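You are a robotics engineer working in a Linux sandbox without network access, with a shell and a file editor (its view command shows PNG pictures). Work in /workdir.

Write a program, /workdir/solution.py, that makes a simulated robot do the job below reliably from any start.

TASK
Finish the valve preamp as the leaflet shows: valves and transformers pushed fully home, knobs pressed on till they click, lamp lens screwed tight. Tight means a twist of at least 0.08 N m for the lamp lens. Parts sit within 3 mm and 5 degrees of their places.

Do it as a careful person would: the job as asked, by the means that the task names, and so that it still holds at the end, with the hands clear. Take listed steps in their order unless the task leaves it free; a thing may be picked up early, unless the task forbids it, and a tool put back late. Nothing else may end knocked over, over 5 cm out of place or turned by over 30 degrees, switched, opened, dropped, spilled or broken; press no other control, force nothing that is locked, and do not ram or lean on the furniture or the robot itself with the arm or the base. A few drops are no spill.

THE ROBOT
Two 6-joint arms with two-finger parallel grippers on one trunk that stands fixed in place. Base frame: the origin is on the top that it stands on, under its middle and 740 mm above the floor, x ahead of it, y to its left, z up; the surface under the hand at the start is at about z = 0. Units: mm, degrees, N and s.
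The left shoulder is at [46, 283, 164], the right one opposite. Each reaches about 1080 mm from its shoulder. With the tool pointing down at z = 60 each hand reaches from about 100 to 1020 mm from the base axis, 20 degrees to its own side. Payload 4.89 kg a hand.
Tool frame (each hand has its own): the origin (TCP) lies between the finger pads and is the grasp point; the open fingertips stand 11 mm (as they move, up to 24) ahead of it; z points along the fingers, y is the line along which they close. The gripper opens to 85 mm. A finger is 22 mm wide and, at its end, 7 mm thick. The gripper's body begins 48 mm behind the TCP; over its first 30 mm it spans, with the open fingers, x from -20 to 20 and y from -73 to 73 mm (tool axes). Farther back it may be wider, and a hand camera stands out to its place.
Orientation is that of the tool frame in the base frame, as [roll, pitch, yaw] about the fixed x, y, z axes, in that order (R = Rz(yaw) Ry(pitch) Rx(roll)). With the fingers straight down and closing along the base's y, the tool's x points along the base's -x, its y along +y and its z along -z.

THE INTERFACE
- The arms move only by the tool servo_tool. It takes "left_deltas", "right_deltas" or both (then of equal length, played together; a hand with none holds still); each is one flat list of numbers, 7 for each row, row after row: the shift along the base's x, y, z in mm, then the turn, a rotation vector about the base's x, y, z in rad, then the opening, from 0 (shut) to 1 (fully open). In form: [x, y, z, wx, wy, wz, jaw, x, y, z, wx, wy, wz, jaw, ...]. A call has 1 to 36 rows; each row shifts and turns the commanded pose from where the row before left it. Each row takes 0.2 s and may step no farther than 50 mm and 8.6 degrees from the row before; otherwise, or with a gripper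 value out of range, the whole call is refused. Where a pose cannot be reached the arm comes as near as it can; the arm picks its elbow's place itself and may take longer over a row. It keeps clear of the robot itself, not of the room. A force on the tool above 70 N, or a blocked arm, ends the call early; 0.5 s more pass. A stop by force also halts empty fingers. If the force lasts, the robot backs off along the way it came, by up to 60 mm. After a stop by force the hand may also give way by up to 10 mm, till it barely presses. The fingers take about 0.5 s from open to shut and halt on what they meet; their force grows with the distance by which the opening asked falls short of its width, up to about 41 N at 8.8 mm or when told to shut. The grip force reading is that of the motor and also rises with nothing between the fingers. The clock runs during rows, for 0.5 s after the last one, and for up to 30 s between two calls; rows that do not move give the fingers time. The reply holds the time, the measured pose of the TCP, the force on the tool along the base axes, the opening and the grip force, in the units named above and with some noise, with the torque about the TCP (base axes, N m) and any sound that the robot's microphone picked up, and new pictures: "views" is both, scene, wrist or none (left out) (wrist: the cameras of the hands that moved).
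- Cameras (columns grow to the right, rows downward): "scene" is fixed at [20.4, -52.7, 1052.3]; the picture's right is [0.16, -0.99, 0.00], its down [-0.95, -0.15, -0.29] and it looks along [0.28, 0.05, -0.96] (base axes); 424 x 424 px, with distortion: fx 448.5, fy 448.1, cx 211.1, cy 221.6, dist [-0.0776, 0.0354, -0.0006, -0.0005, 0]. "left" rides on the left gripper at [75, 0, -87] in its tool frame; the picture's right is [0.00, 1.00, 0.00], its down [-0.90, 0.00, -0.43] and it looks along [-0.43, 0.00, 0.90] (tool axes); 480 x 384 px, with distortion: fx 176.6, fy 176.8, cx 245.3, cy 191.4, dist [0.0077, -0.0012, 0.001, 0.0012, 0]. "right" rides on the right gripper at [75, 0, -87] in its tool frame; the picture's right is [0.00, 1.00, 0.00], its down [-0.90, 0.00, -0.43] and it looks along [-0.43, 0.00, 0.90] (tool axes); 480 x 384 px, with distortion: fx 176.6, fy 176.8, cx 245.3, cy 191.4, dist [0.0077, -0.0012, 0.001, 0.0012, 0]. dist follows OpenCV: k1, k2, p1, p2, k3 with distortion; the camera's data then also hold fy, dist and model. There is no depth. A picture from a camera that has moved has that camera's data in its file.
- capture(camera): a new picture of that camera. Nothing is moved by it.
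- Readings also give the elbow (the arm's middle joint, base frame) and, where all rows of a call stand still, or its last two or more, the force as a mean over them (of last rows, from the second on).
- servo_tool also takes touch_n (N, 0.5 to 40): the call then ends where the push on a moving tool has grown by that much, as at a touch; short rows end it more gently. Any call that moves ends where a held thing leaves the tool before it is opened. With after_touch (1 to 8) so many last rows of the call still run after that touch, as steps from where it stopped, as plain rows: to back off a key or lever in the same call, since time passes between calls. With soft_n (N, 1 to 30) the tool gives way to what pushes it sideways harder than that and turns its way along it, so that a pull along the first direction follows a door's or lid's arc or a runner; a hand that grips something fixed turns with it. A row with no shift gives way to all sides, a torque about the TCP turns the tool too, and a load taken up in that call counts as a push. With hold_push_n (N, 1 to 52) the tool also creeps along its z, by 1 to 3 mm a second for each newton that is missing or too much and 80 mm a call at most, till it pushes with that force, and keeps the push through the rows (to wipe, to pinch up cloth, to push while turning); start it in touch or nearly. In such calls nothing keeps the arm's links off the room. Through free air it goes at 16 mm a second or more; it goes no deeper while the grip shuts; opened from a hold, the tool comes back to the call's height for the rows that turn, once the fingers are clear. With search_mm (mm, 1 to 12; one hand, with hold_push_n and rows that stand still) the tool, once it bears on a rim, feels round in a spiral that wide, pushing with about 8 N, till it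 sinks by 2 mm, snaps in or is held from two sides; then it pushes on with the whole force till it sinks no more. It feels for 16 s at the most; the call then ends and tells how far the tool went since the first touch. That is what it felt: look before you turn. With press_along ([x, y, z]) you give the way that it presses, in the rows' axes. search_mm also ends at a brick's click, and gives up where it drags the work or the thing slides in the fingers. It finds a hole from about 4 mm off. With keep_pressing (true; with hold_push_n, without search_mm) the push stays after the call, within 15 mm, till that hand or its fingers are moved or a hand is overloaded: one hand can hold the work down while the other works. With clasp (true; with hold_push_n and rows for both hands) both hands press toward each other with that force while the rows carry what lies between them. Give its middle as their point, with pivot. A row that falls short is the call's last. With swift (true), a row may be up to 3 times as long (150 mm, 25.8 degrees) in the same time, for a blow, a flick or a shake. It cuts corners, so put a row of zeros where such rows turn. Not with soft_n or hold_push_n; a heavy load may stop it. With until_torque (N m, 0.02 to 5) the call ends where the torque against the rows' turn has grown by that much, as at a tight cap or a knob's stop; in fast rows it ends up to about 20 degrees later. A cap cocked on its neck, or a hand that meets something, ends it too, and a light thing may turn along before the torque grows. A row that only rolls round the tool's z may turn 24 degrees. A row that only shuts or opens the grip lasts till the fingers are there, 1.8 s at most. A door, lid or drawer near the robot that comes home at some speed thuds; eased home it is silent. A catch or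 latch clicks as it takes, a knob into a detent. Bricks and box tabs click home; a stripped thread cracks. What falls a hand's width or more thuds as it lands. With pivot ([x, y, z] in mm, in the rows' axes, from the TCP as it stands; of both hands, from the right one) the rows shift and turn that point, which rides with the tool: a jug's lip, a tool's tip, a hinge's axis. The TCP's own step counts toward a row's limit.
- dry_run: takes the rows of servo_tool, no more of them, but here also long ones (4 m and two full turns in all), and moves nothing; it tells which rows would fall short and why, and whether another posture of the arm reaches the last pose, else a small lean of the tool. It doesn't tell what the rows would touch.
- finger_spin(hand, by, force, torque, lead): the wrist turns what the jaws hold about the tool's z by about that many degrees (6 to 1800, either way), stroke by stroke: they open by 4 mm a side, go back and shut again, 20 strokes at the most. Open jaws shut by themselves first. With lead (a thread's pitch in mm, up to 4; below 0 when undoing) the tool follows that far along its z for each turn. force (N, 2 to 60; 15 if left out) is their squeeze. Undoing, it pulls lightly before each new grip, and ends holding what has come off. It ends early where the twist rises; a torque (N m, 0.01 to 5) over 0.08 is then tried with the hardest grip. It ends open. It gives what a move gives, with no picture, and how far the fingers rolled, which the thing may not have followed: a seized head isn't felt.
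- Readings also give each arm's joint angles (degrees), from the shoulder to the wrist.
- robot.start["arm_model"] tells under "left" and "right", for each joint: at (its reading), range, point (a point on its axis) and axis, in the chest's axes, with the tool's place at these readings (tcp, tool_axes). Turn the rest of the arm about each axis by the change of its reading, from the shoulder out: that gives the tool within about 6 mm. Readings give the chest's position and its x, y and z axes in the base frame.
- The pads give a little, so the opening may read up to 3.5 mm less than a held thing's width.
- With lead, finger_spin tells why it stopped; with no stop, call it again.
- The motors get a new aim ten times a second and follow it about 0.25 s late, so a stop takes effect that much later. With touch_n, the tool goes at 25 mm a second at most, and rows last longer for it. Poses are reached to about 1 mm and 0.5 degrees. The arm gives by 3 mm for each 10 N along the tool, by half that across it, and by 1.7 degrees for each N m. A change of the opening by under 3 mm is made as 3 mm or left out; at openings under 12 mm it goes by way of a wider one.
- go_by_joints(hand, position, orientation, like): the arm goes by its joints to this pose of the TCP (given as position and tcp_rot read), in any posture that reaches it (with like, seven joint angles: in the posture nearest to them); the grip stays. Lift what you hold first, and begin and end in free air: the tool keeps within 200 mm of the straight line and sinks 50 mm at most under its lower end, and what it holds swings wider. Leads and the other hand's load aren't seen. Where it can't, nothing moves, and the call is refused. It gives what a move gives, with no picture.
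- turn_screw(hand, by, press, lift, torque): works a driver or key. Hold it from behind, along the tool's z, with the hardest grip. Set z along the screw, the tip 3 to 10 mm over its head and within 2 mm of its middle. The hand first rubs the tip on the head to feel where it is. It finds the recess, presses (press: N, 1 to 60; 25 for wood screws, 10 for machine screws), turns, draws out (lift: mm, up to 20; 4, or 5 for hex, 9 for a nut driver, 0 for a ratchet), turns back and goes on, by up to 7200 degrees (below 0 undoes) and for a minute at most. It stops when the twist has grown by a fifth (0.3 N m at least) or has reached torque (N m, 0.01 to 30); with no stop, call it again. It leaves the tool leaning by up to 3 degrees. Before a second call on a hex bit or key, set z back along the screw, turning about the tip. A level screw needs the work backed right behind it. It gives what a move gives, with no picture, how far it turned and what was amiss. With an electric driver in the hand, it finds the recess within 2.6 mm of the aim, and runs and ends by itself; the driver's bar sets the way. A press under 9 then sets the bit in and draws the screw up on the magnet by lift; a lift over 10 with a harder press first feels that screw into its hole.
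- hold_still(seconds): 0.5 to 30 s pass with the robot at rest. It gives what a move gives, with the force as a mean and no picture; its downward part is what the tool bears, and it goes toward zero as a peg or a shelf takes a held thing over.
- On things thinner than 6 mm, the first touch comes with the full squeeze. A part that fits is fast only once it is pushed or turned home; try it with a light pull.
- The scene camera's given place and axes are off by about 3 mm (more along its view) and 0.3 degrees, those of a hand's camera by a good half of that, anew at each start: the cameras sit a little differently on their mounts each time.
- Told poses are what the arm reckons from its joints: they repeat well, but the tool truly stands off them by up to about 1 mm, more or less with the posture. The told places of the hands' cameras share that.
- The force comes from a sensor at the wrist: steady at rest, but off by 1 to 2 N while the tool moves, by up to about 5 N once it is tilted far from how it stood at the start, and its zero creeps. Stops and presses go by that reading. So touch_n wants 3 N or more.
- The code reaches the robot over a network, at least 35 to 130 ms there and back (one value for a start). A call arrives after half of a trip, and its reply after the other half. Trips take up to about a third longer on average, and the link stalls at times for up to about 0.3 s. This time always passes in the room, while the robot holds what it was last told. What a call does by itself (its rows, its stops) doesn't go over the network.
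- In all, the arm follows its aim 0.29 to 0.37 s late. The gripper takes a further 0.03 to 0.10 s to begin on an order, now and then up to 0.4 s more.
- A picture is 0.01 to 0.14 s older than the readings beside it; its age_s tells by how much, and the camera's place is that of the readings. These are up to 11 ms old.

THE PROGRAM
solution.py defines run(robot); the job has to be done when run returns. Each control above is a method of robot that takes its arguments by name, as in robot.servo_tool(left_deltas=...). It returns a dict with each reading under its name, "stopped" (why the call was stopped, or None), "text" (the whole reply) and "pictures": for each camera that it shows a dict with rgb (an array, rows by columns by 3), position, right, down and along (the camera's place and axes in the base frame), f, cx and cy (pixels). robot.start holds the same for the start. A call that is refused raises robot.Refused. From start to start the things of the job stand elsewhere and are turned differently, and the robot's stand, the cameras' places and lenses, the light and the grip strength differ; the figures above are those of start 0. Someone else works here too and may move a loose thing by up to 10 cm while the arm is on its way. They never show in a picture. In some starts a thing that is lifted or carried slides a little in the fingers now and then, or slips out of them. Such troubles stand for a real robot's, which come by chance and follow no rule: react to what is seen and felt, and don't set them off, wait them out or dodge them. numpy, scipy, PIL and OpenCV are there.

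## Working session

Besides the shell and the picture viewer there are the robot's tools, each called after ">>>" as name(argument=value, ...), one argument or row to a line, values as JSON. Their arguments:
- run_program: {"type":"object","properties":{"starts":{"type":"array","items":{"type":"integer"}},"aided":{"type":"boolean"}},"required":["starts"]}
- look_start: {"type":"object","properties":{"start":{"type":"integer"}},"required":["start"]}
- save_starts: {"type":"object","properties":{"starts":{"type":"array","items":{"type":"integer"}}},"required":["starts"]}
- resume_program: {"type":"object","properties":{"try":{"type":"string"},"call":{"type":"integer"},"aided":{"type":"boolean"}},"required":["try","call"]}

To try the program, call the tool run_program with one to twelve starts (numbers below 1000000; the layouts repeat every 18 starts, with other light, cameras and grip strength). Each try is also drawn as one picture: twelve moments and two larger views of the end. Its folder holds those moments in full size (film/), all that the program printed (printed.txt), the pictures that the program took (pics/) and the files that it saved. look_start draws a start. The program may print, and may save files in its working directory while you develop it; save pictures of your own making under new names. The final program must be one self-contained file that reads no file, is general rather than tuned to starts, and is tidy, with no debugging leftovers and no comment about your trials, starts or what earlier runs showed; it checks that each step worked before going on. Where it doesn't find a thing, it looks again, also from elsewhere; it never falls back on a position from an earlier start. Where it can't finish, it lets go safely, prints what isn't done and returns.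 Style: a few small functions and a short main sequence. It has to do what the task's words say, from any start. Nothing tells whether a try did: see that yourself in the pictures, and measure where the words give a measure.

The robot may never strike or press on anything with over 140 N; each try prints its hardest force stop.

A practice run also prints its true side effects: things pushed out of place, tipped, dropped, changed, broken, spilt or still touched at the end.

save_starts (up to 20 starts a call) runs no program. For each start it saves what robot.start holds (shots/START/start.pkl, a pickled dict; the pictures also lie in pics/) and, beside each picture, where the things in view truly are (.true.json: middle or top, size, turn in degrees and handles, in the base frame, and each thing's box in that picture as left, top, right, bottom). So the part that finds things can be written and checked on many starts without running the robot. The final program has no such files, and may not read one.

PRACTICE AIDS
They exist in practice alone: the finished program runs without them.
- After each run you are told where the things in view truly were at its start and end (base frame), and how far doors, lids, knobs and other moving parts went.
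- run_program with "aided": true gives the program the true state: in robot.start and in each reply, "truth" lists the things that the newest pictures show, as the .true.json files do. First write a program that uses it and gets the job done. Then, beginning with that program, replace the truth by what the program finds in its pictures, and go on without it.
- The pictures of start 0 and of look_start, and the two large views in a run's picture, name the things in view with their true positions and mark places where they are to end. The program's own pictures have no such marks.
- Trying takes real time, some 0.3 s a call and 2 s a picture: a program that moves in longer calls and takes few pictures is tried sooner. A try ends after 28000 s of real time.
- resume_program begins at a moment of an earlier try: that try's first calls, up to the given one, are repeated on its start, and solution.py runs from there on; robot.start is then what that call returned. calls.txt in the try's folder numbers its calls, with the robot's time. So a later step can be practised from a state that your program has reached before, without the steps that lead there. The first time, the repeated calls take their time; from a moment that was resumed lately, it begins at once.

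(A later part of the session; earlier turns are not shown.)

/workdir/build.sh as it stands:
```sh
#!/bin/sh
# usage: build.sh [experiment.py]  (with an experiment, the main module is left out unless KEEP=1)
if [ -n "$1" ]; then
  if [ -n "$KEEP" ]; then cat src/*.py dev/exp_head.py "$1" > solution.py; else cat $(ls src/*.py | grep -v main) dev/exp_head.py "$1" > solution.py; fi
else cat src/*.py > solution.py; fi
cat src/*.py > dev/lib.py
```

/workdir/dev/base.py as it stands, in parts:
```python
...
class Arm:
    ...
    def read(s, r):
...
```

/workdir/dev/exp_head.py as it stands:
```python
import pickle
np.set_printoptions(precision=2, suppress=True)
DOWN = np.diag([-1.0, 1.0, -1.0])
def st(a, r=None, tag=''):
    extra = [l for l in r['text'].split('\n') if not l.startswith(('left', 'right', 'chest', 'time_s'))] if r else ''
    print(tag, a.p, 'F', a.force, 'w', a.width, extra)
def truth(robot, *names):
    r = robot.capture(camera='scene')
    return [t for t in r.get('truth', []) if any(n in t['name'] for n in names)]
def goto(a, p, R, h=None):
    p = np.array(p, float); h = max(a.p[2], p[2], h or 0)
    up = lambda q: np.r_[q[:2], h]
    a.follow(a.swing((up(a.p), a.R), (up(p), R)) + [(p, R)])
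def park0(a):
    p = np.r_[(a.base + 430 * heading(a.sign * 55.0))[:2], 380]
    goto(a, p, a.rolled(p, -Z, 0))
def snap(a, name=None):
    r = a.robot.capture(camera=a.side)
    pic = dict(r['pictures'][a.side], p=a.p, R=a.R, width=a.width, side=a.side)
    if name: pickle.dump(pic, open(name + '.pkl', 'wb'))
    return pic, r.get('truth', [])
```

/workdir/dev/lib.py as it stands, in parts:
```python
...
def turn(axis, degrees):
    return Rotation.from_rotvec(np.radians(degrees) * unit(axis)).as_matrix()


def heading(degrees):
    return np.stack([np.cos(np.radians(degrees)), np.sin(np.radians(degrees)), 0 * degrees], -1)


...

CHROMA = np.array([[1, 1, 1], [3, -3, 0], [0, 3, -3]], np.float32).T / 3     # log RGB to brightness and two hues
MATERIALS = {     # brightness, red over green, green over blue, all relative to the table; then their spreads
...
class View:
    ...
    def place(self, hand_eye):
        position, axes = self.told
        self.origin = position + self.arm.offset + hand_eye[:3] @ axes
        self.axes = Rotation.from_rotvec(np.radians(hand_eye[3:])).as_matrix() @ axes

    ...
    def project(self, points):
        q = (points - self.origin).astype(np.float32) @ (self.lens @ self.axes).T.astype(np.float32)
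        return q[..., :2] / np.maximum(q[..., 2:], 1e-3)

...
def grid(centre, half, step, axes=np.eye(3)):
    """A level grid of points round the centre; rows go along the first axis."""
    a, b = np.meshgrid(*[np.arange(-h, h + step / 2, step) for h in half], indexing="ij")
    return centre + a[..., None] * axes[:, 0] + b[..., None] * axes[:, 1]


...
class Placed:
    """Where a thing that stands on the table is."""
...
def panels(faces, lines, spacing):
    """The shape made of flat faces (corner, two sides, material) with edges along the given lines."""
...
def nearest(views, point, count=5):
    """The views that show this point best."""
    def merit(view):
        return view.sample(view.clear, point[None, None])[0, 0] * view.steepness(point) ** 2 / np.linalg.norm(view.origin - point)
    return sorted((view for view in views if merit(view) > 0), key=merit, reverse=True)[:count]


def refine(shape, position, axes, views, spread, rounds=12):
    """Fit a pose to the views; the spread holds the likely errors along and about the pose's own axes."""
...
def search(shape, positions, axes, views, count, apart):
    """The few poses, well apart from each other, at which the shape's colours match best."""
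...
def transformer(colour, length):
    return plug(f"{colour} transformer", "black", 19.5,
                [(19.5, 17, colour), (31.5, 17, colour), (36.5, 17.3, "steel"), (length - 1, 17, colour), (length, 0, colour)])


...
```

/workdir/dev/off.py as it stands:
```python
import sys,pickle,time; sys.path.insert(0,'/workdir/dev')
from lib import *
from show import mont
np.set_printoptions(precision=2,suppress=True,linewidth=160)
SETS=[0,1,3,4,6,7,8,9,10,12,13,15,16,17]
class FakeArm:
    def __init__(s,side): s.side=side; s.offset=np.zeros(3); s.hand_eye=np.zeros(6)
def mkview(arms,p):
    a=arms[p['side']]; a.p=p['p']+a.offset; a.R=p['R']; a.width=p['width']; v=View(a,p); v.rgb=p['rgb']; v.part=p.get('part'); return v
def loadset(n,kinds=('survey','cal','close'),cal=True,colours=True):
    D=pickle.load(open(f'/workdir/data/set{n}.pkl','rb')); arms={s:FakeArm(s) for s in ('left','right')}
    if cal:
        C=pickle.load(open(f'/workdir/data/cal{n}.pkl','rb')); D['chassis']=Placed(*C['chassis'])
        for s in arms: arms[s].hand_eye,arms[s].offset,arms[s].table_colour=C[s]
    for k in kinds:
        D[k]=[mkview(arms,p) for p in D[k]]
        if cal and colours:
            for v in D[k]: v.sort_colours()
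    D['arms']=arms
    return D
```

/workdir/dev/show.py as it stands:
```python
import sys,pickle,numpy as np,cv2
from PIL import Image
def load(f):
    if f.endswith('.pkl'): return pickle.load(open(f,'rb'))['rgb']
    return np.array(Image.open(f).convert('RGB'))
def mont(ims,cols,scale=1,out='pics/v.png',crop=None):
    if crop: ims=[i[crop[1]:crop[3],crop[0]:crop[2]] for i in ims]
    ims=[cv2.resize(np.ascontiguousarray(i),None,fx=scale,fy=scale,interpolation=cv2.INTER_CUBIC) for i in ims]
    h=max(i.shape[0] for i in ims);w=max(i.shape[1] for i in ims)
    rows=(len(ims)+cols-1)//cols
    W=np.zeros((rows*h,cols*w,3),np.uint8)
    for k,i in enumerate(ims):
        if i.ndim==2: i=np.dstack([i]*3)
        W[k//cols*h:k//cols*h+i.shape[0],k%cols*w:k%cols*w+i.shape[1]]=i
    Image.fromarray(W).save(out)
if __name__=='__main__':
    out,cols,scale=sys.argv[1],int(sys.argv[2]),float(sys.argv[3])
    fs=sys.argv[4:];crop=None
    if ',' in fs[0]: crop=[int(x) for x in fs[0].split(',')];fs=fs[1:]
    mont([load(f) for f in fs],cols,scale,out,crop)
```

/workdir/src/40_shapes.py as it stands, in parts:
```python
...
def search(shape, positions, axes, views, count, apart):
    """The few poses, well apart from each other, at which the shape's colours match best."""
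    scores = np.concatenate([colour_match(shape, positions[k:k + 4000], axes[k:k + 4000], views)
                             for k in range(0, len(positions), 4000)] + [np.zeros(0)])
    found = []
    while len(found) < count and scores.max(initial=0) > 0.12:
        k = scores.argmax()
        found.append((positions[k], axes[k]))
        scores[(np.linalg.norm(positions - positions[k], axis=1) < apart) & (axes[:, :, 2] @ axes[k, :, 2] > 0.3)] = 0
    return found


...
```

View /workdir/pics/m0.png

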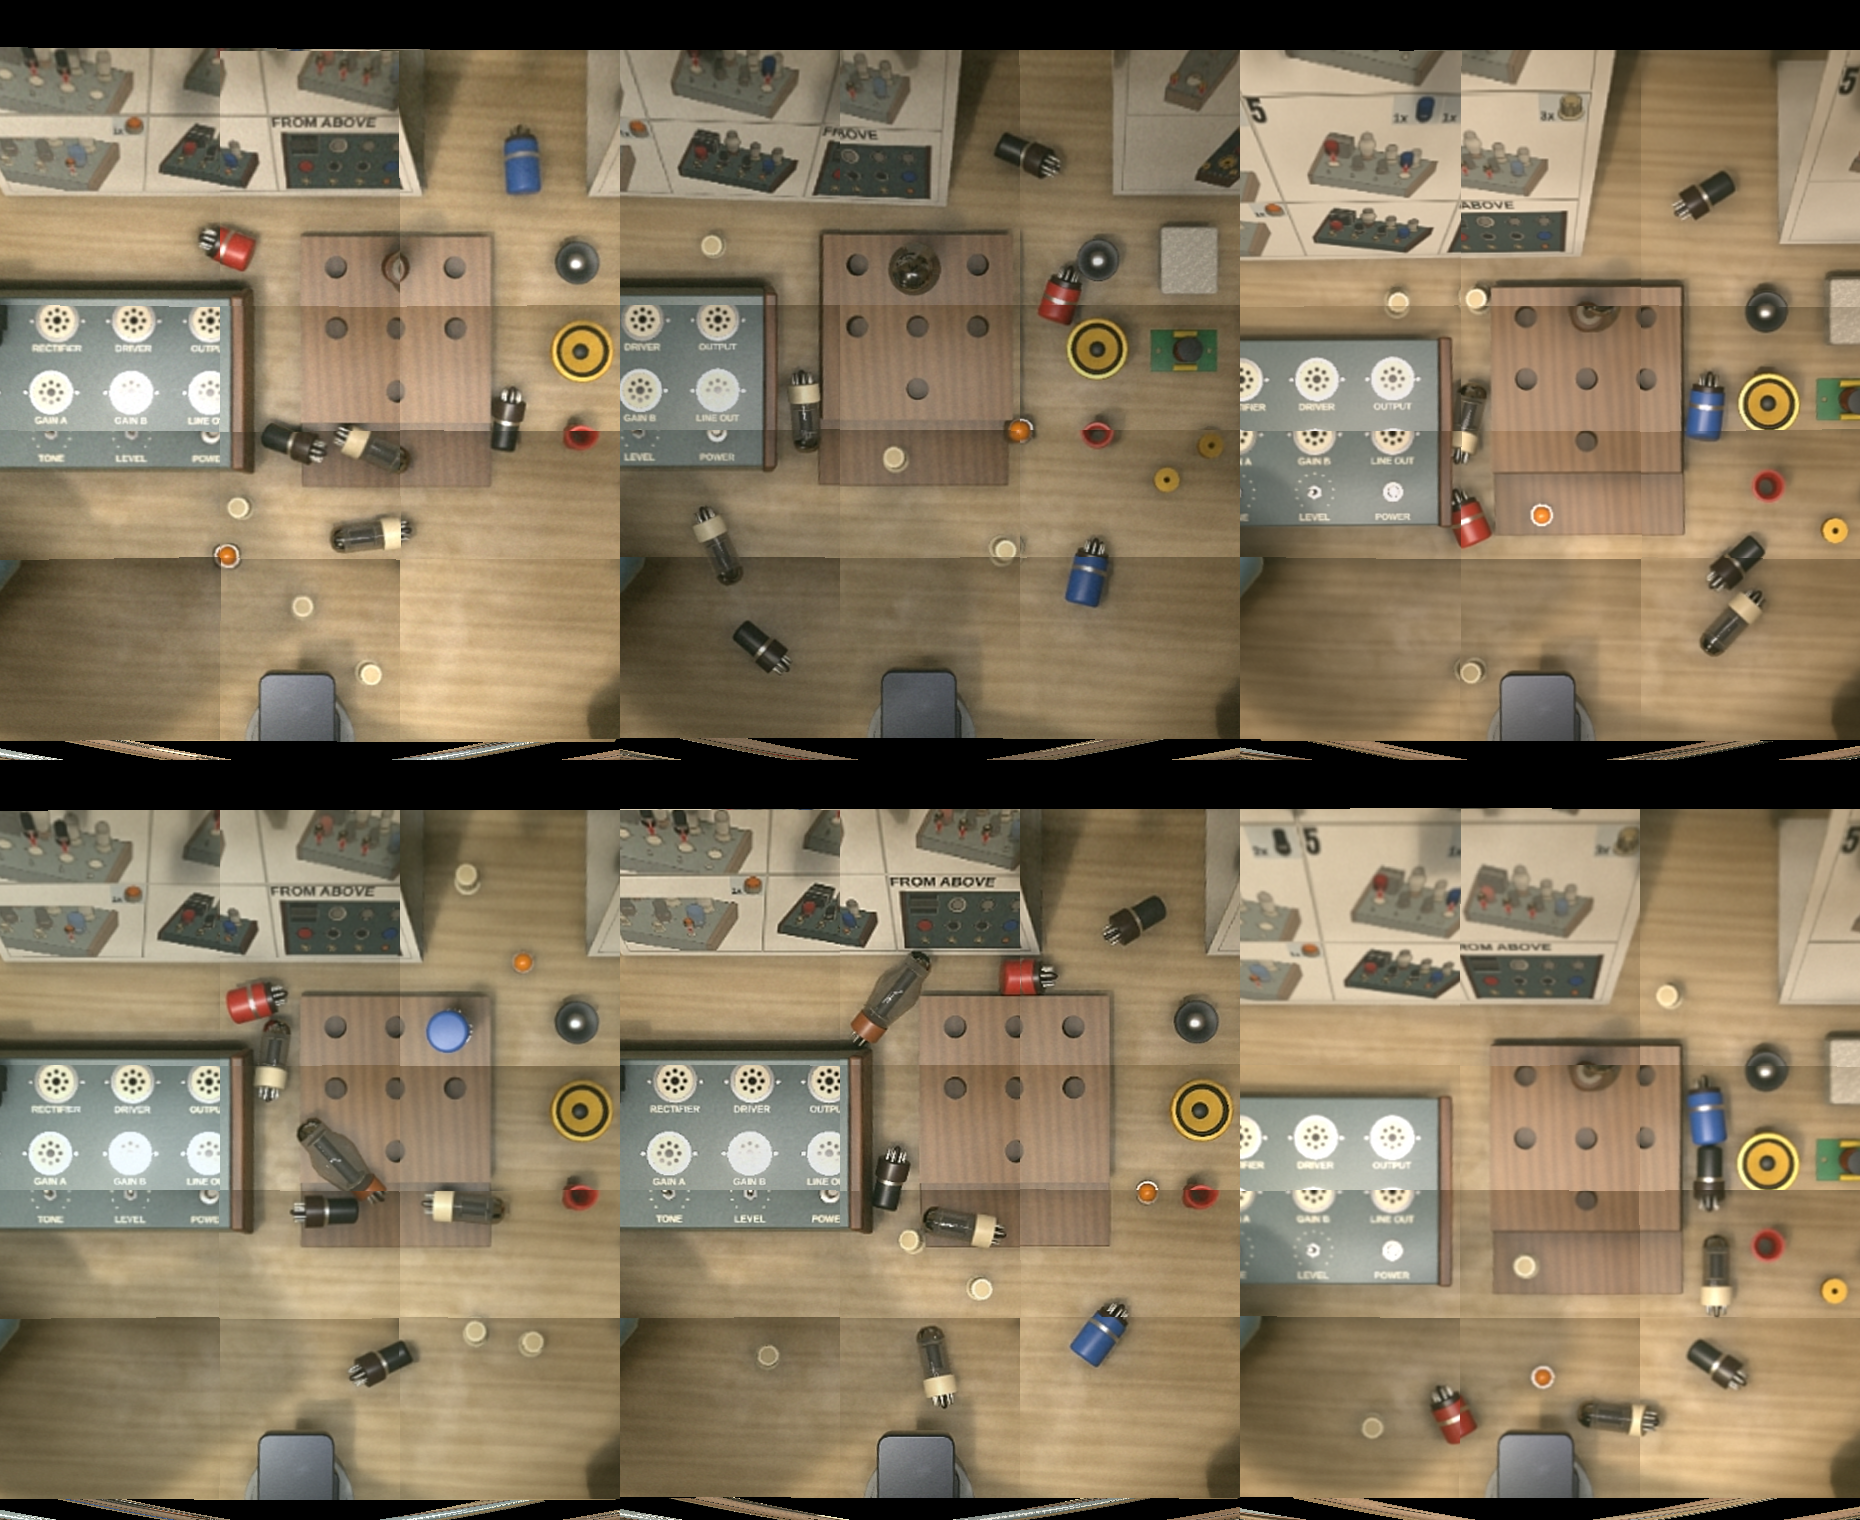

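View /workdir/pics/m1.png

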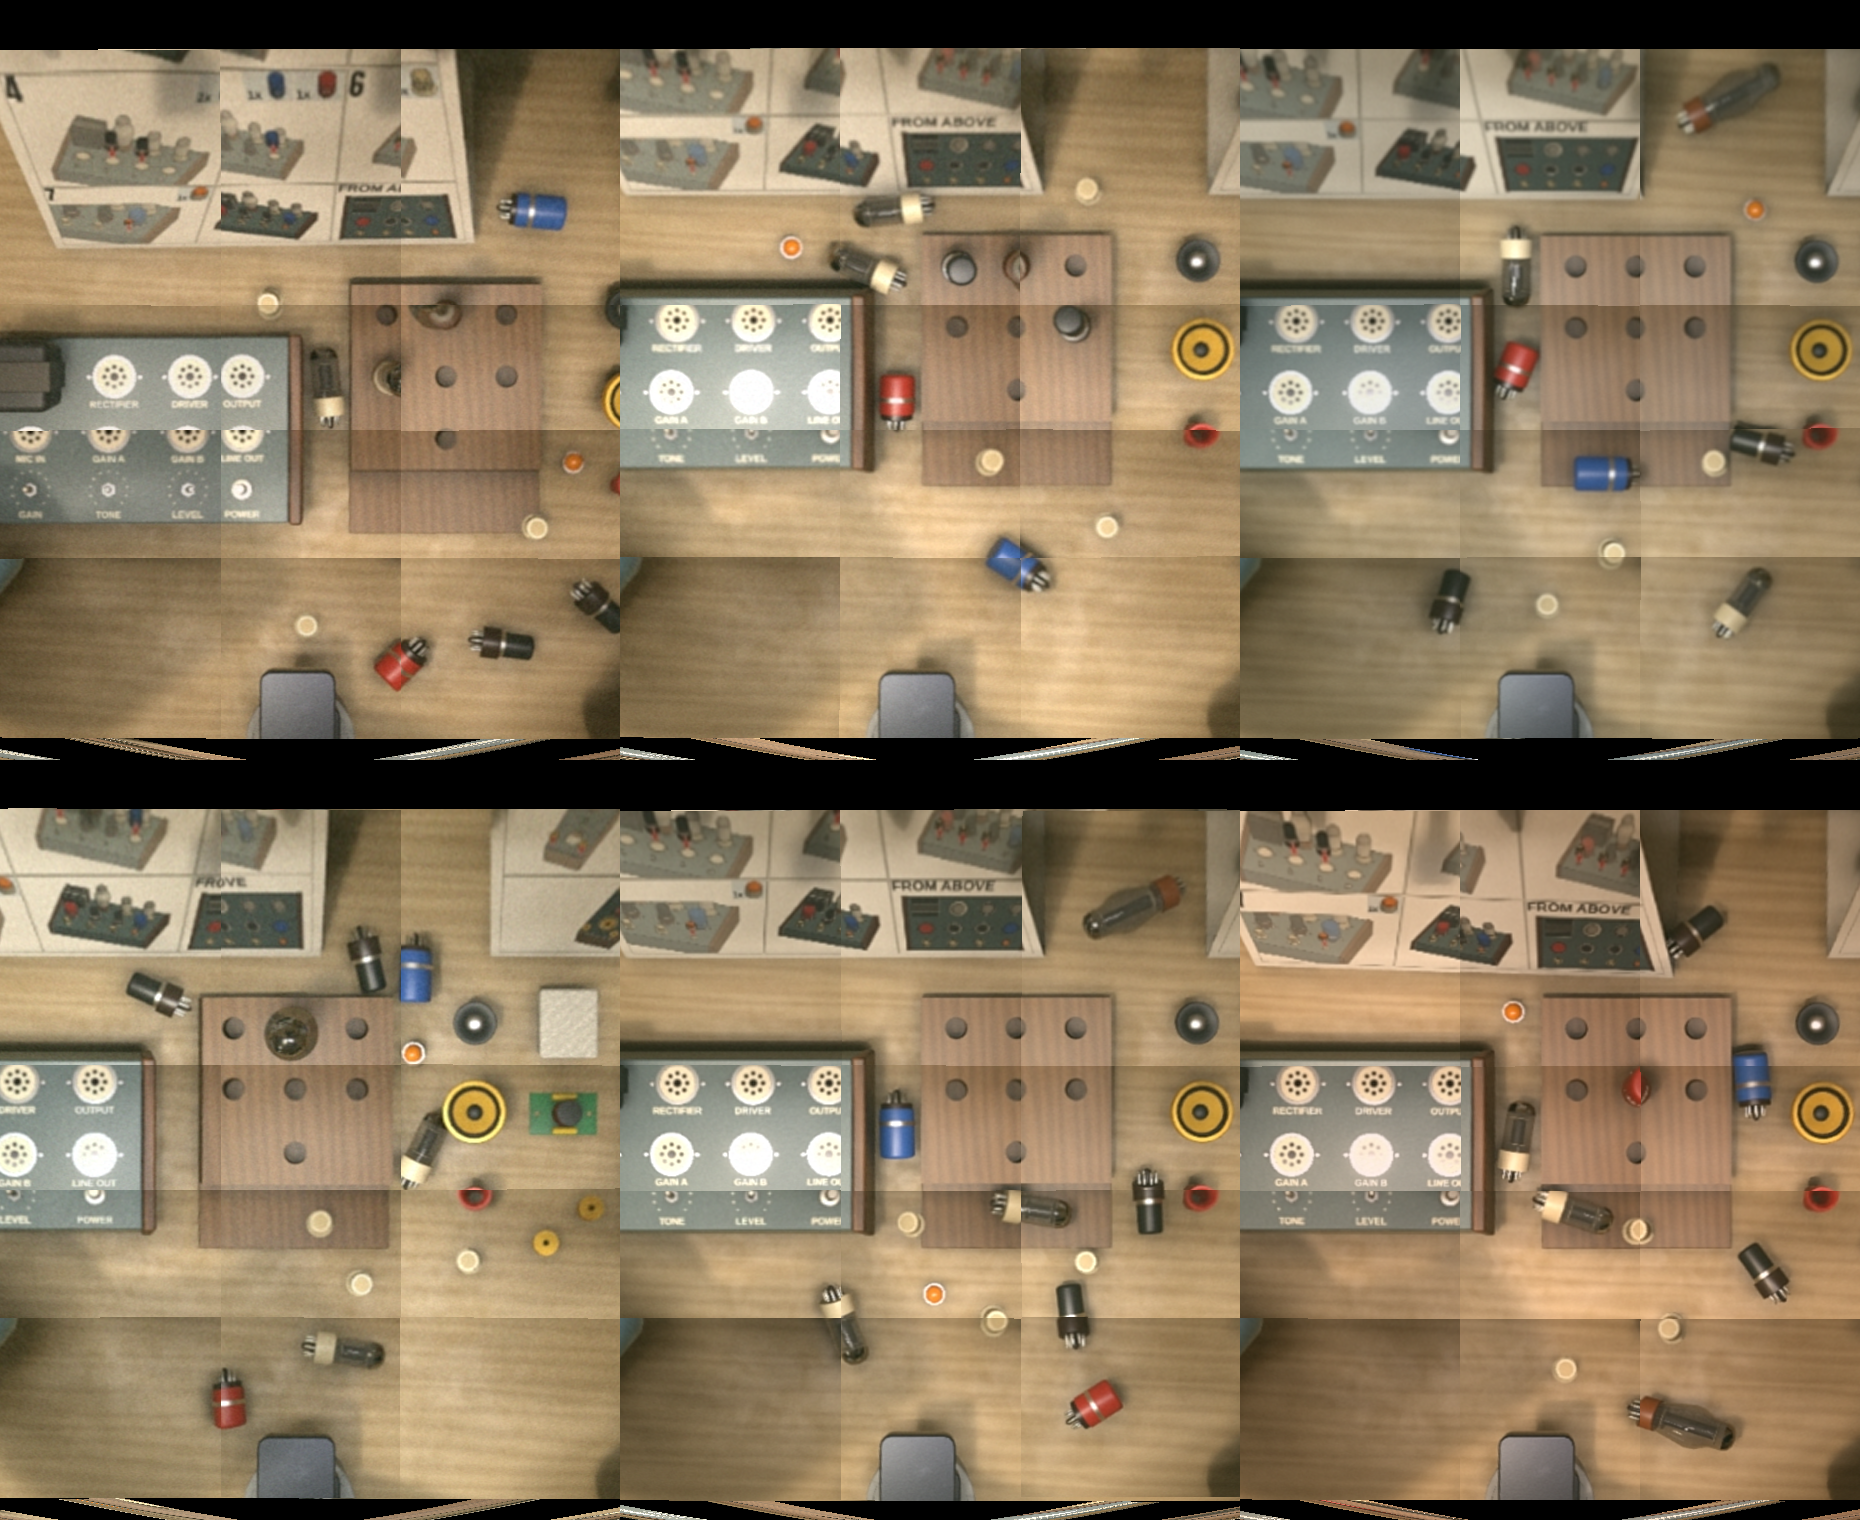

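View /workdir/pics/m2.png

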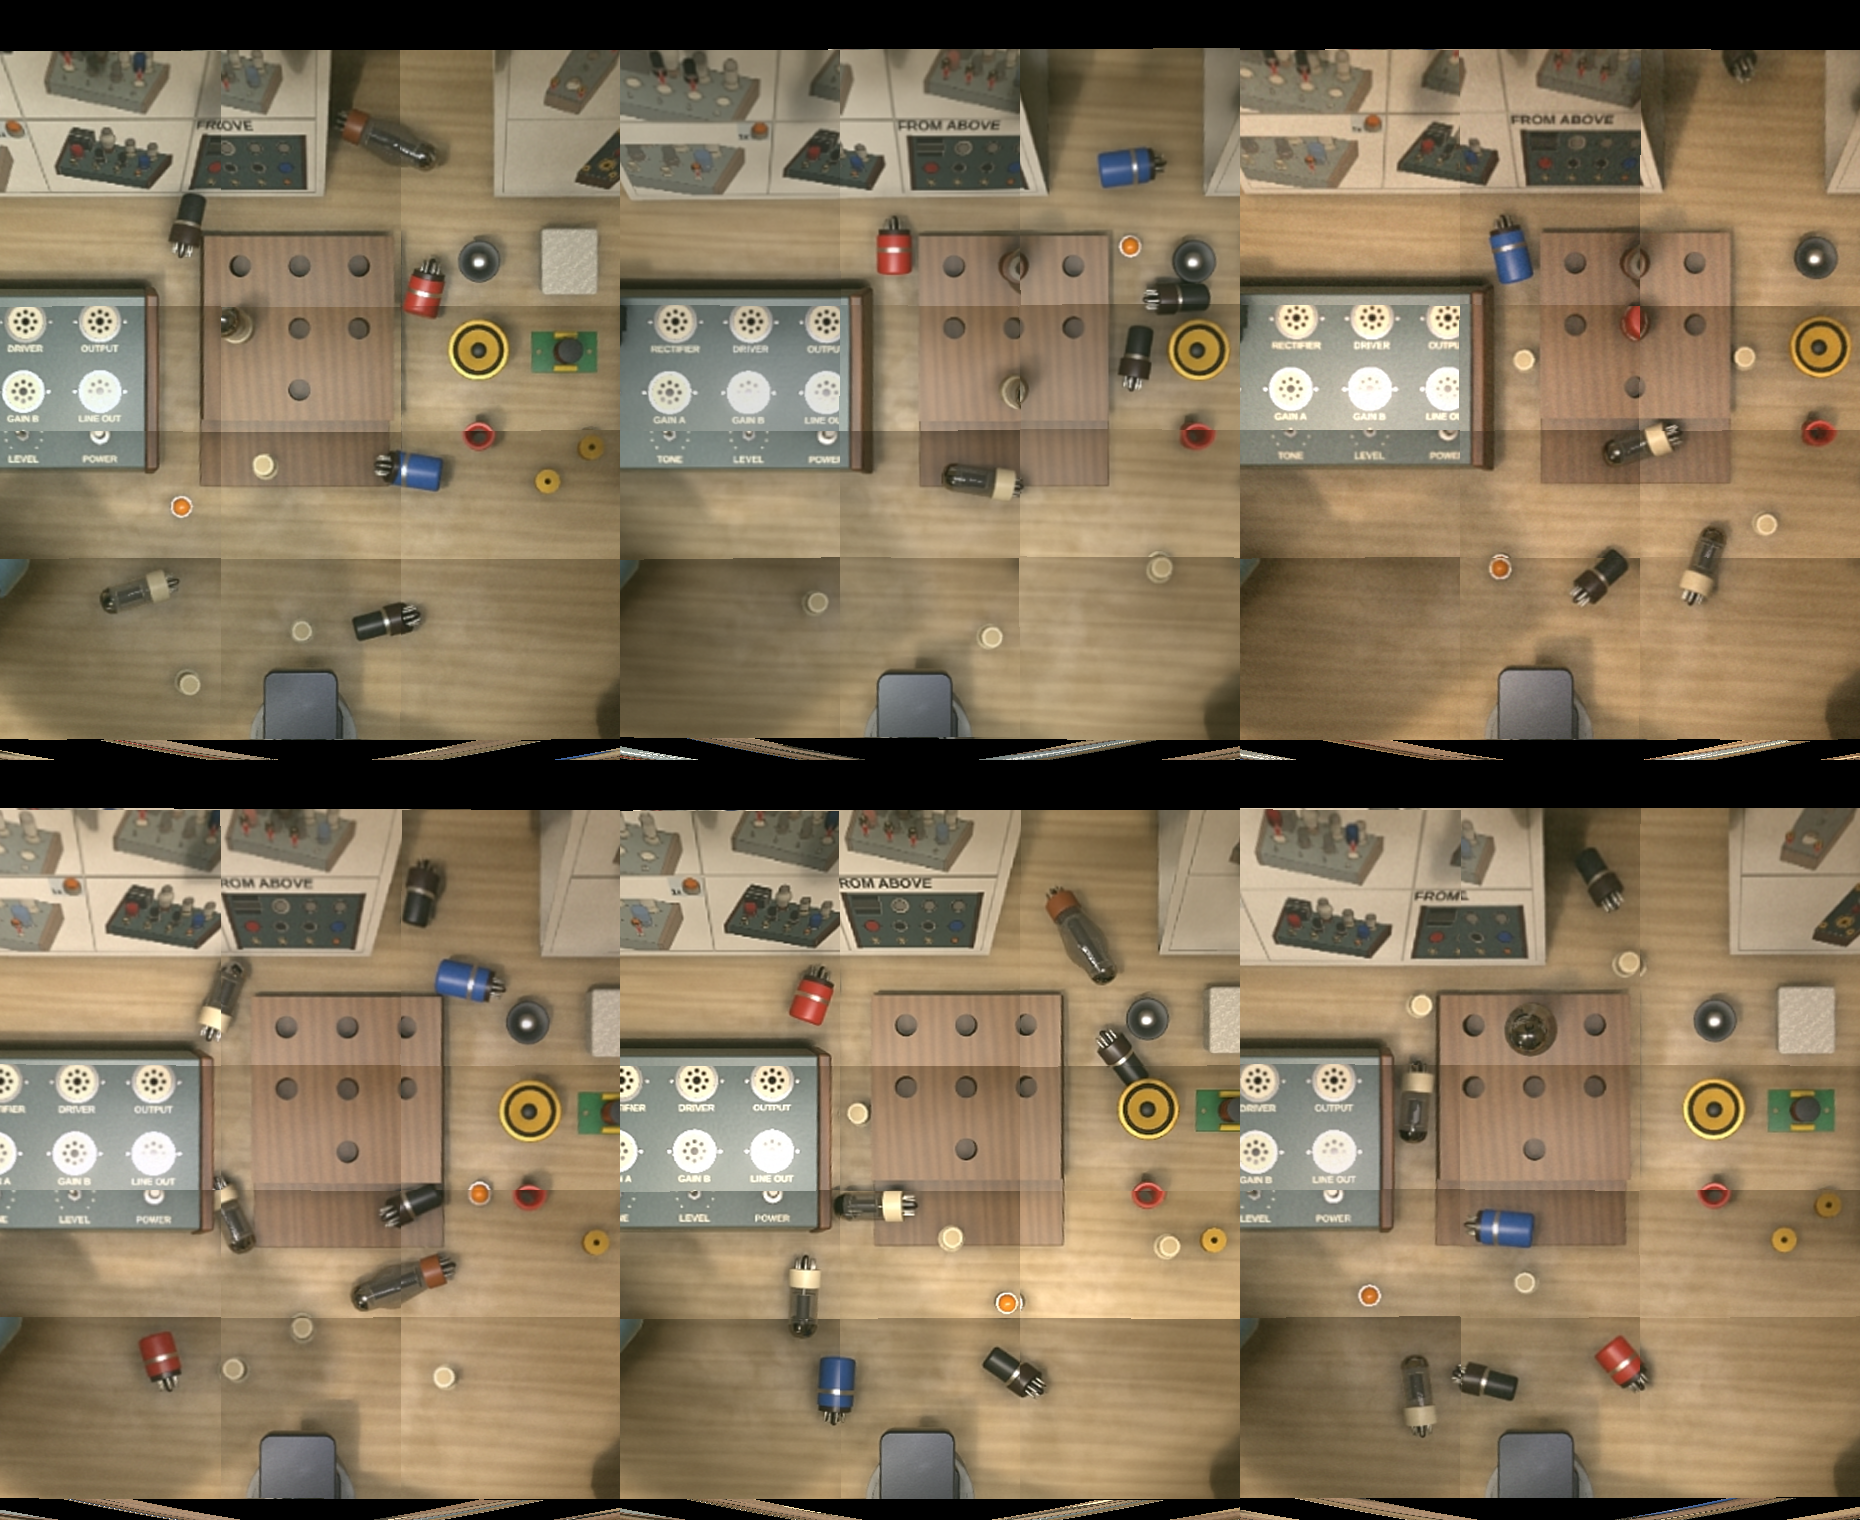

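```bash
cd /workdir
cat > src/50_bench.py <<'EOF'
# ---------------------------------------------------------------- the bench

RACK_HOLES = np.array([(-29, 0, 20)] + [(x, y, 20) for x in (33, 95) for y in (-60, 0, 60)], float)


def flat(x0, x1, y0, y1, z, material=None):
    return np.array([x0, y0, z], float), (x1 - x0) * X, (y1 - y0) * Y, material


def border(face):
    corner, first, second, _ = face
    return [corner, corner + first, corner + first + second, corner + second, corner]


RACK_FACES = [flat(-60, 125, -95, 95, 20, "rack"), flat(-125, -60, -95, 95, 4, "rack")]
STAND_FACE = (np.array([-96.0, -210, 2]), np.array([152.0, 0, 263]), 420 * Y, "paper")
RACK = panels(RACK_FACES + [flat(-145, -130, -95, 95, 0, "table"), flat(135, 150, -95, 95, 0, "table"),
                            flat(-125, 125, 105, 120, 0, "table"), flat(-125, 125, -120, -105, 0, "table")],
              [border(face) for face in RACK_FACES] + [hole + 11 * heading(np.arange(0, 361, 15.0)) for hole in RACK_HOLES], 20)
STAND = panels([STAND_FACE, flat(-125, -101, -210, 210, 0, "table"), flat(-96, 0, 215, 240, 0, "table"),
                flat(-96, 0, -240, -215, 0, "table")], [border(STAND_FACE)], 24)


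def every_pose(places, axes):
    return np.repeat(places, len(axes), 0), np.tile(axes, (len(places), 1, 1))


def settle_on_table(shape, position, axes, views, spread):
    """Fit the place of something that stands level; give the score of the fit and the place."""
    position, axes, colour, edge = refine(shape, position, axes, views, (spread, spread, 0, 0, 0, spread / 3))
    return colour * edge, Placed(position, np.degrees(np.arctan2(axes[1, 0], axes[0, 0])))


def find_furniture(shape, views, middle, half, yaws, count, apart):
    """The best few places, in this area, of something that stands on the table."""
    poses = every_pose(grid(np.r_[middle, 0], half, 20).reshape(-1, 3), np.array([turn(Z, yaw) for yaw in yaws]))
    fits = [settle_on_table(shape, position, axes, nearest(views, position - 60 * X, 8), 9)
            for position, axes in search(shape, *poses, views, count, apart)]
    return sorted(fits, key=lambda fit: -fit[0])
EOF
./build.sh; cat > dev/t_furn.py <<'EOF'
from off import *
for n in SETS:
    D=loadset(n,('survey',)); V=D['survey']; t=time.time()
    T=[x for x in D['truth'] if 'rack' in x['name']][0]['centre']
    r=find_furniture(RACK,V,(380,0),(200,300),range(0,360,15),4,60); t1=time.time()-t
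    print(n,'rack %.1fs'%t1,[(round(s,2),(p.position-T)[:2].round(1).tolist(),round(p.yaw,1)) for s,p in r])
    t=time.time(); r=find_furniture(STAND,V,(650,-150),(150,500),range(-30,31,10),3,300); t1=time.time()-t
    print('   stand %.1fs'%t1,[(round(s,2),(p.position)[:2].round(0).tolist(),round(p.yaw,1)) for s,p in r],[(x['centre'][:2],x['yaw']+90) for x in D['truth'] if 'leaf' in x['name']])
EOF
python3 dev/t_furn.py 2>&1 | sed 's/np.float64//g; s/np.float32//g'
```

```text
0 rack 3.0s [((0.25), [65.7, -0.1], (179.9)), ((0.23), [4.6, -0.2], (179.4)), ((0.22), [4.3, -0.4], (178.3)), ((0.15), [6.2, -72.8], (-156.0))]
   stand 1.0s [((0.45), [632.0, 90.0], (0.0)), ((0.45), [633.0, -500.0], (-0.1)), ((0.09), [489.0, -184.0], (0.1))] [([634.0, -500.0], 0.0), ([634.0, 90.0], 0.0)]
1 rack 3.0s [((0.19), [4.5, -0.6], (-179.8)), ((0.16), [-18.2, 0.0], (-179.3)), ((0.16), [3.5, 58.6], (-179.9)), ((0.14), [14.9, -65.4], (134.4))]
   stand 0.9s [((0.45), [627.0, 183.0], (-1.6)), ((0.41), [632.0, -400.0], (-0.2)), ((0.08), [762.0, -83.0], (26.0))] [([634.0, -400.0], 0.0), ([628.0, 183.0], -2.0)]
3 rack 3.1s [((0.25), [65.4, -0.2], (179.8)), ((0.22), [3.9, -0.1], (-179.5)), ((0.17), [4.3, 60.3], (179.9)), ((0.16), [-35.1, -2.0], (179.7))]
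   stand 1.1s [((0.43), [627.0, 91.0], (-0.1)), ((0.42), [633.0, -500.0], (-0.2)), ((0.09), [502.0, -216.0], (-1.8))] [([634.0, -500.0], 0.0), ([628.0, 91.0], 0.0), ([614.0, 57.0], 18.0)]
4 rack 3.3s [((0.27), [66.2, -0.1], (-179.9)), ((0.22), [4.1, -0.2], (-179.1)), ((0.19), [-18.2, -0.8], (-179.5)), ((0.14), [12.4, -65.9], (132.7))]
   stand 1.1s [((0.44), [634.0, -500.0], (0.1)), ((0.43), [632.0, 90.0], (0.0)), ((0.19), [633.0, -153.0], (0.0))] [([634.0, -500.0], 0.0), ([634.0, 90.0], 0.0)]
6 rack 3.3s [((0.38), [-0.1, -0.0], (-0.1)), ((0.17), [-60.1, 4.5], (-4.1)), ((0.15), [7.0, -38.1], (-43.0)), ((0.1), [-123.2, -1.0], (0.7))]
   stand 1.1s [((0.44), [579.0, 38.0], (0.6)), ((0.43), [583.0, -550.0], (-0.1)), ((0.12), [576.0, 318.0], (0.8))] [([584.0, -550.0], 0.0), ([581.0, 39.0], 1.0)]
7 rack 3.3s [((0.2), [8.5, -7.0], (9.3)), ((0.2), [4.3, -0.4], (-179.3)), ((0.16), [-35.6, -1.5], (179.3)), ((0.12), [-97.5, 0.4], (179.2))]
   stand 1.2s [((0.45), [633.0, -500.0], (-0.1)), ((0.44), [633.0, 90.0], (0.0)), ((0.1), [503.0, -176.0], (-1.4))] [([634.0, -500.0], 0.0), ([634.0, 90.0], 0.0)]
8 rack 3.2s [((0.25), [65.5, -0.4], (-180.0)), ((0.21), [4.1, -0.4], (-179.2)), ((0.2), [-18.3, -0.8], (-179.7)), ((0.18), [4.7, 59.7], (179.3))]
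   stand 1.1s [((0.45), [630.0, 111.0], (-0.1)), ((0.43), [633.0, -500.0], (0.0)), ((0.18), [631.0, -202.0], (0.6))] [([634.0, -500.0], 0.0), ([631.0, 111.0], 0.0), ([568.0, -497.0], 16.0)]
9 rack 3.6s [((0.2), [3.5, -0.4], (-179.7)), ((0.18), [-18.2, -0.9], (-179.4)), ((0.15), [4.4, 59.1], (179.2)), ((0.12), [-119.7, -6.1], (179.4))]
   stand 1.2s [((0.44), [633.0, 190.0], (0.1)), ((0.41), [633.0, -400.0], (-0.1)), ((0.22), [633.0, -94.0], (-0.1))] [([634.0, -400.0], 0.0), ([634.0, 190.0], 0.0)]
10 rack 4.0s [((0.25), [65.7, -0.1], (179.9)), ((0.2), [4.2, -0.1], (178.1)), ((0.17), [4.6, 60.3], (179.3)), ((0.15), [-36.0, 2.1], (178.7))]
   stand 1.4s [((0.46), [632.0, 90.0], (0.0)), ((0.43), [633.0, -500.0], (-0.0)), ((0.08), [489.0, -183.0], (0.6))] [([634.0, -500.0], 0.0), ([634.0, 90.0], 0.0)]
12 rack 3.9s [((0.2), [3.1, 0.3], (-178.7)), ((0.16), [-19.2, 0.4], (-178.8)), ((0.16), [34.4, -69.9], (-90.4)), ((0.11), [-82.1, -15.3], (-170.7))]
   stand 1.3s [((0.44), [632.0, 191.0], (0.1)), ((0.4), [633.0, -399.0], (0.0)), ((0.1), [502.0, -69.0], (6.1))] [([634.0, -400.0], 0.0), ([634.0, 190.0], 0.0)]
13 rack 4.0s [((0.2), [-63.2, -0.2], (0.1)), ((0.18), [4.5, -0.3], (-179.0)), ((0.18), [8.4, -36.8], (-44.2)), ((0.12), [-83.2, 1.7], (179.3))]
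   stand 1.4s [((0.45), [630.0, 84.0], (0.7)), ((0.44), [634.0, -500.0], (0.2)), ((0.11), [545.0, 250.0], (28.5))] [([634.0, -500.0], 0.0), ([632.0, 84.0], 1.0)]
15 rack 3.8s [((0.2), [4.0, 0.1], (179.5)), ((0.17), [-35.6, 0.4], (179.6)), ((0.14), [4.5, 60.4], (179.4)), ((0.11), [3.4, -60.3], (56.1))]
   stand 1.3s [((0.45), [632.0, 140.0], (0.1)), ((0.4), [633.0, -449.0], (-0.1)), ((0.09), [491.0, -142.0], (2.0))] [([634.0, -450.0], 0.0), ([634.0, 140.0], 0.0), ([644.0, 140.0], 3.0)]
16 rack 3.8s [((0.27), [65.6, -0.1], (-179.9)), ((0.21), [4.6, -0.4], (179.2)), ((0.18), [-17.9, 0.2], (-179.5)), ((0.13), [14.7, -65.1], (134.7))]
   stand 1.3s [((0.45), [632.0, 140.0], (0.2)), ((0.42), [633.0, -450.0], (-0.0)), ((0.1), [503.0, -148.0], (-1.1))] [([634.0, -450.0], 0.0), ([634.0, 140.0], 0.0)]
17 rack 4.0s [((0.23), [65.5, -0.3], (179.6)), ((0.21), [3.2, -0.2], (-179.6)), ((0.19), [-18.0, -0.6], (-179.8)), ((0.16), [3.1, 59.4], (179.6))]
   stand 1.3s [((0.42), [621.0, 204.0], (-0.1)), ((0.42), [633.0, -400.0], (-0.0)), ((0.18), [627.0, -77.0], (1.8))] [([634.0, -400.0], 0.0), ([623.0, 204.0], 0.0), ([638.0, 201.0], 4.0)]
```

```bash
cd /workdir && python3 - <<'EOF'
import re
s=open('src/40_shapes.py').read()
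s=s.replace("(axes[:, :, 2] @ axes[k, :, 2] > 0.3)] = 0","((axes * axes[k]).sum((1, 2)) > 1.6)] = 0")
open('src/40_shapes.py','w').write(s)
s=open('src/50_bench.py').read()
s=s.replace("np.array([-96.0, -210, 2])","np.array([-97.3, -210, 2])")
open('src/50_bench.py','w').write(s)
EOF
./build.sh; sed -i 's/range(0,360,15),4,60/range(0,360,15),8,30/; /stand/d; /STAND/d' dev/t_furn.py; sed -i 's/for s,p in r\])/for s,p in r[:3]])/' dev/t_furn.py; python3 dev/t_furn.py 2>&1 | sed 's/np.float64//g; s/np.float32//g'
```

```text
0 rack 5.8s [((0.4), [0.0, -0.0], (0.2)), ((0.4), [0.0, -0.1], (-0.0)), ((0.27), [32.7, -33.0], (89.9))]
1 rack 5.6s [((0.4), [0.0, -0.2], (0.1)), ((0.38), [-0.0, -0.5], (0.2)), ((0.26), [32.0, -33.7], (89.0))]
3 rack 6.0s [((0.37), [-0.5, -0.1], (-0.1)), ((0.36), [-0.5, -0.1], (-0.1)), ((0.27), [32.3, 32.9], (-89.5))]
4 rack 6.0s [((0.45), [-0.2, 0.1], (-0.0)), ((0.42), [0.2, -0.2], (0.2)), ((0.27), [33.1, -33.2], (89.6))]
6 rack 6.0s [((0.38), [-0.2, -0.0], (-0.1)), ((0.38), [-0.1, -0.0], (-0.1)), ((0.38), [-0.2, -0.0], (-0.0))]
7 rack 5.9s [((0.36), [-0.7, 0.2], (0.2)), ((0.35), [-0.4, 0.1], (0.1)), ((0.2), [4.3, -0.4], (-179.3))]
8 rack 5.4s [((0.41), [-0.3, -0.3], (0.0)), ((0.4), [-0.3, -0.4], (-0.0)), ((0.3), [32.6, 32.7], (-89.6))]
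9 rack 5.4s [((0.39), [0.3, -0.1], (-0.0)), ((0.26), [32.3, -33.7], (89.2)), ((0.22), [-63.3, -0.4], (0.0))]
10 rack 5.8s [((0.43), [-0.3, -0.1], (0.2)), ((0.39), [-0.4, -0.1], (0.1)), ((0.28), [32.9, 33.0], (-89.6))]
12 rack 5.6s [((0.37), [-1.0, 0.2], (0.1)), ((0.37), [-1.3, -0.0], (0.3)), ((0.25), [31.9, -32.5], (89.6))]
13 rack 5.4s [((0.37), [0.3, -0.2], (0.1)), ((0.24), [32.9, -33.5], (89.7)), ((0.21), [33.4, -27.6], (-89.8))]
15 rack 5.9s [((0.39), [-0.1, -0.0], (0.0)), ((0.39), [-0.1, 0.0], (-0.0)), ((0.27), [33.3, 33.4], (-89.7))]
16 rack 6.0s [((0.43), [-0.3, -0.2], (0.1)), ((0.42), [-0.3, -0.2], (0.2)), ((0.42), [-0.3, -0.2], (0.2))]
17 rack 5.7s [((0.39), [-0.7, 0.1], (-0.1)), ((0.39), [-0.7, 0.1], (-0.0)), ((0.26), [31.4, 33.1], (-89.2))]
```

```bash
cd /workdir && cat > dev/t.py <<'EOF'
from off import *
D=loadset(0,('survey','close'),colours=False)
V=sorted(D['survey']+D['close'],key=lambda v:np.hypot(*v.origin[:2]))
ims=[]
for v in [V[0],V[1],V[2],V[3],V[5],V[7]]:
    im=np.clip(np.exp(v.log)-10,0,255).astype(np.uint8).copy(); print(v.origin)
    for z,c in ((0,(0,255,0)),(50,(255,0,0)),(100,(0,0,255))):
        q=v.project(np.array([(50,-40,z),(50,40,z),(-50,40,z),(-50,-40,z)],float)).round().astype(np.int32)
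        if np.abs(q).max()<2000: cv2.polylines(im,[q],True,c,1)
    ims.append(im)
mont(ims,3,1.2)
s=pickle.load(open('shots/0/start.pkl','rb')); print(s['arm_model']['left']); print([k for k in s])
EOF
python3 dev/t.py
```

```text
[ 74.31 -72.53 199.02]
[ 85.47  76.6  197.44]
[141.86  -6.85 198.33]
[ 67.6  131.23 375.44]
[  25.94 -154.36  200.29]
[145.51 -63.86 377.78]
{'at': [5.85, -3.74, 0.0, 98.0, 94.33, 90.04, 5.8], 'range': [[-170.0, 170.0], [-95.0, 112.0], [0.0, 0.0], [2.0, 164.0], [-66.0, 273.0], [-170.0, 170.0], [-175.0, 175.0]], 'point': [[60.0, 420.0, 0.0], [45.9, 282.7, 0.0], [45.9, 282.7, 0.0], [31.7, 415.9, 424.1], [420.6, 376.0, 395.0], [407.6, 249.7, 395.0], [507.2, 239.5, 295.1]], 'axis': [[0.0, 0.0, -1.0], [0.102, 0.9948, 0.0], [0.0, 0.0, 0.0], [0.102, 0.9948, 0.0], [-0.102, -0.9948, 0.0], [0.9948, -0.102, 0.0012], [-0.0012, -0.0006, 1.0]], 'slides': [False, False, False, False, False, False, False], 'tcp': [507.4, 239.6, 153.1], 'tool_axes': [[-1.0, 0.0009, -0.0012], [0.0009, 1.0, 0.0006], [0.0012, 0.0006, -1.0]]}
['stopped', 'text', 'time_s', 'left_position', 'left_tcp_rot', 'left_contact_force', 'left_moment', 'left_width', 'left_grasp_force', 'left_joint angles', 'left_elbow', 'right_position', 'right_tcp_rot', 'right_contact_force', 'right_moment', 'right_width', 'right_grasp_force', 'right_joint angles', 'right_elbow', 'chest position', 'chest axes', 'pictures', 'arm_model']
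```

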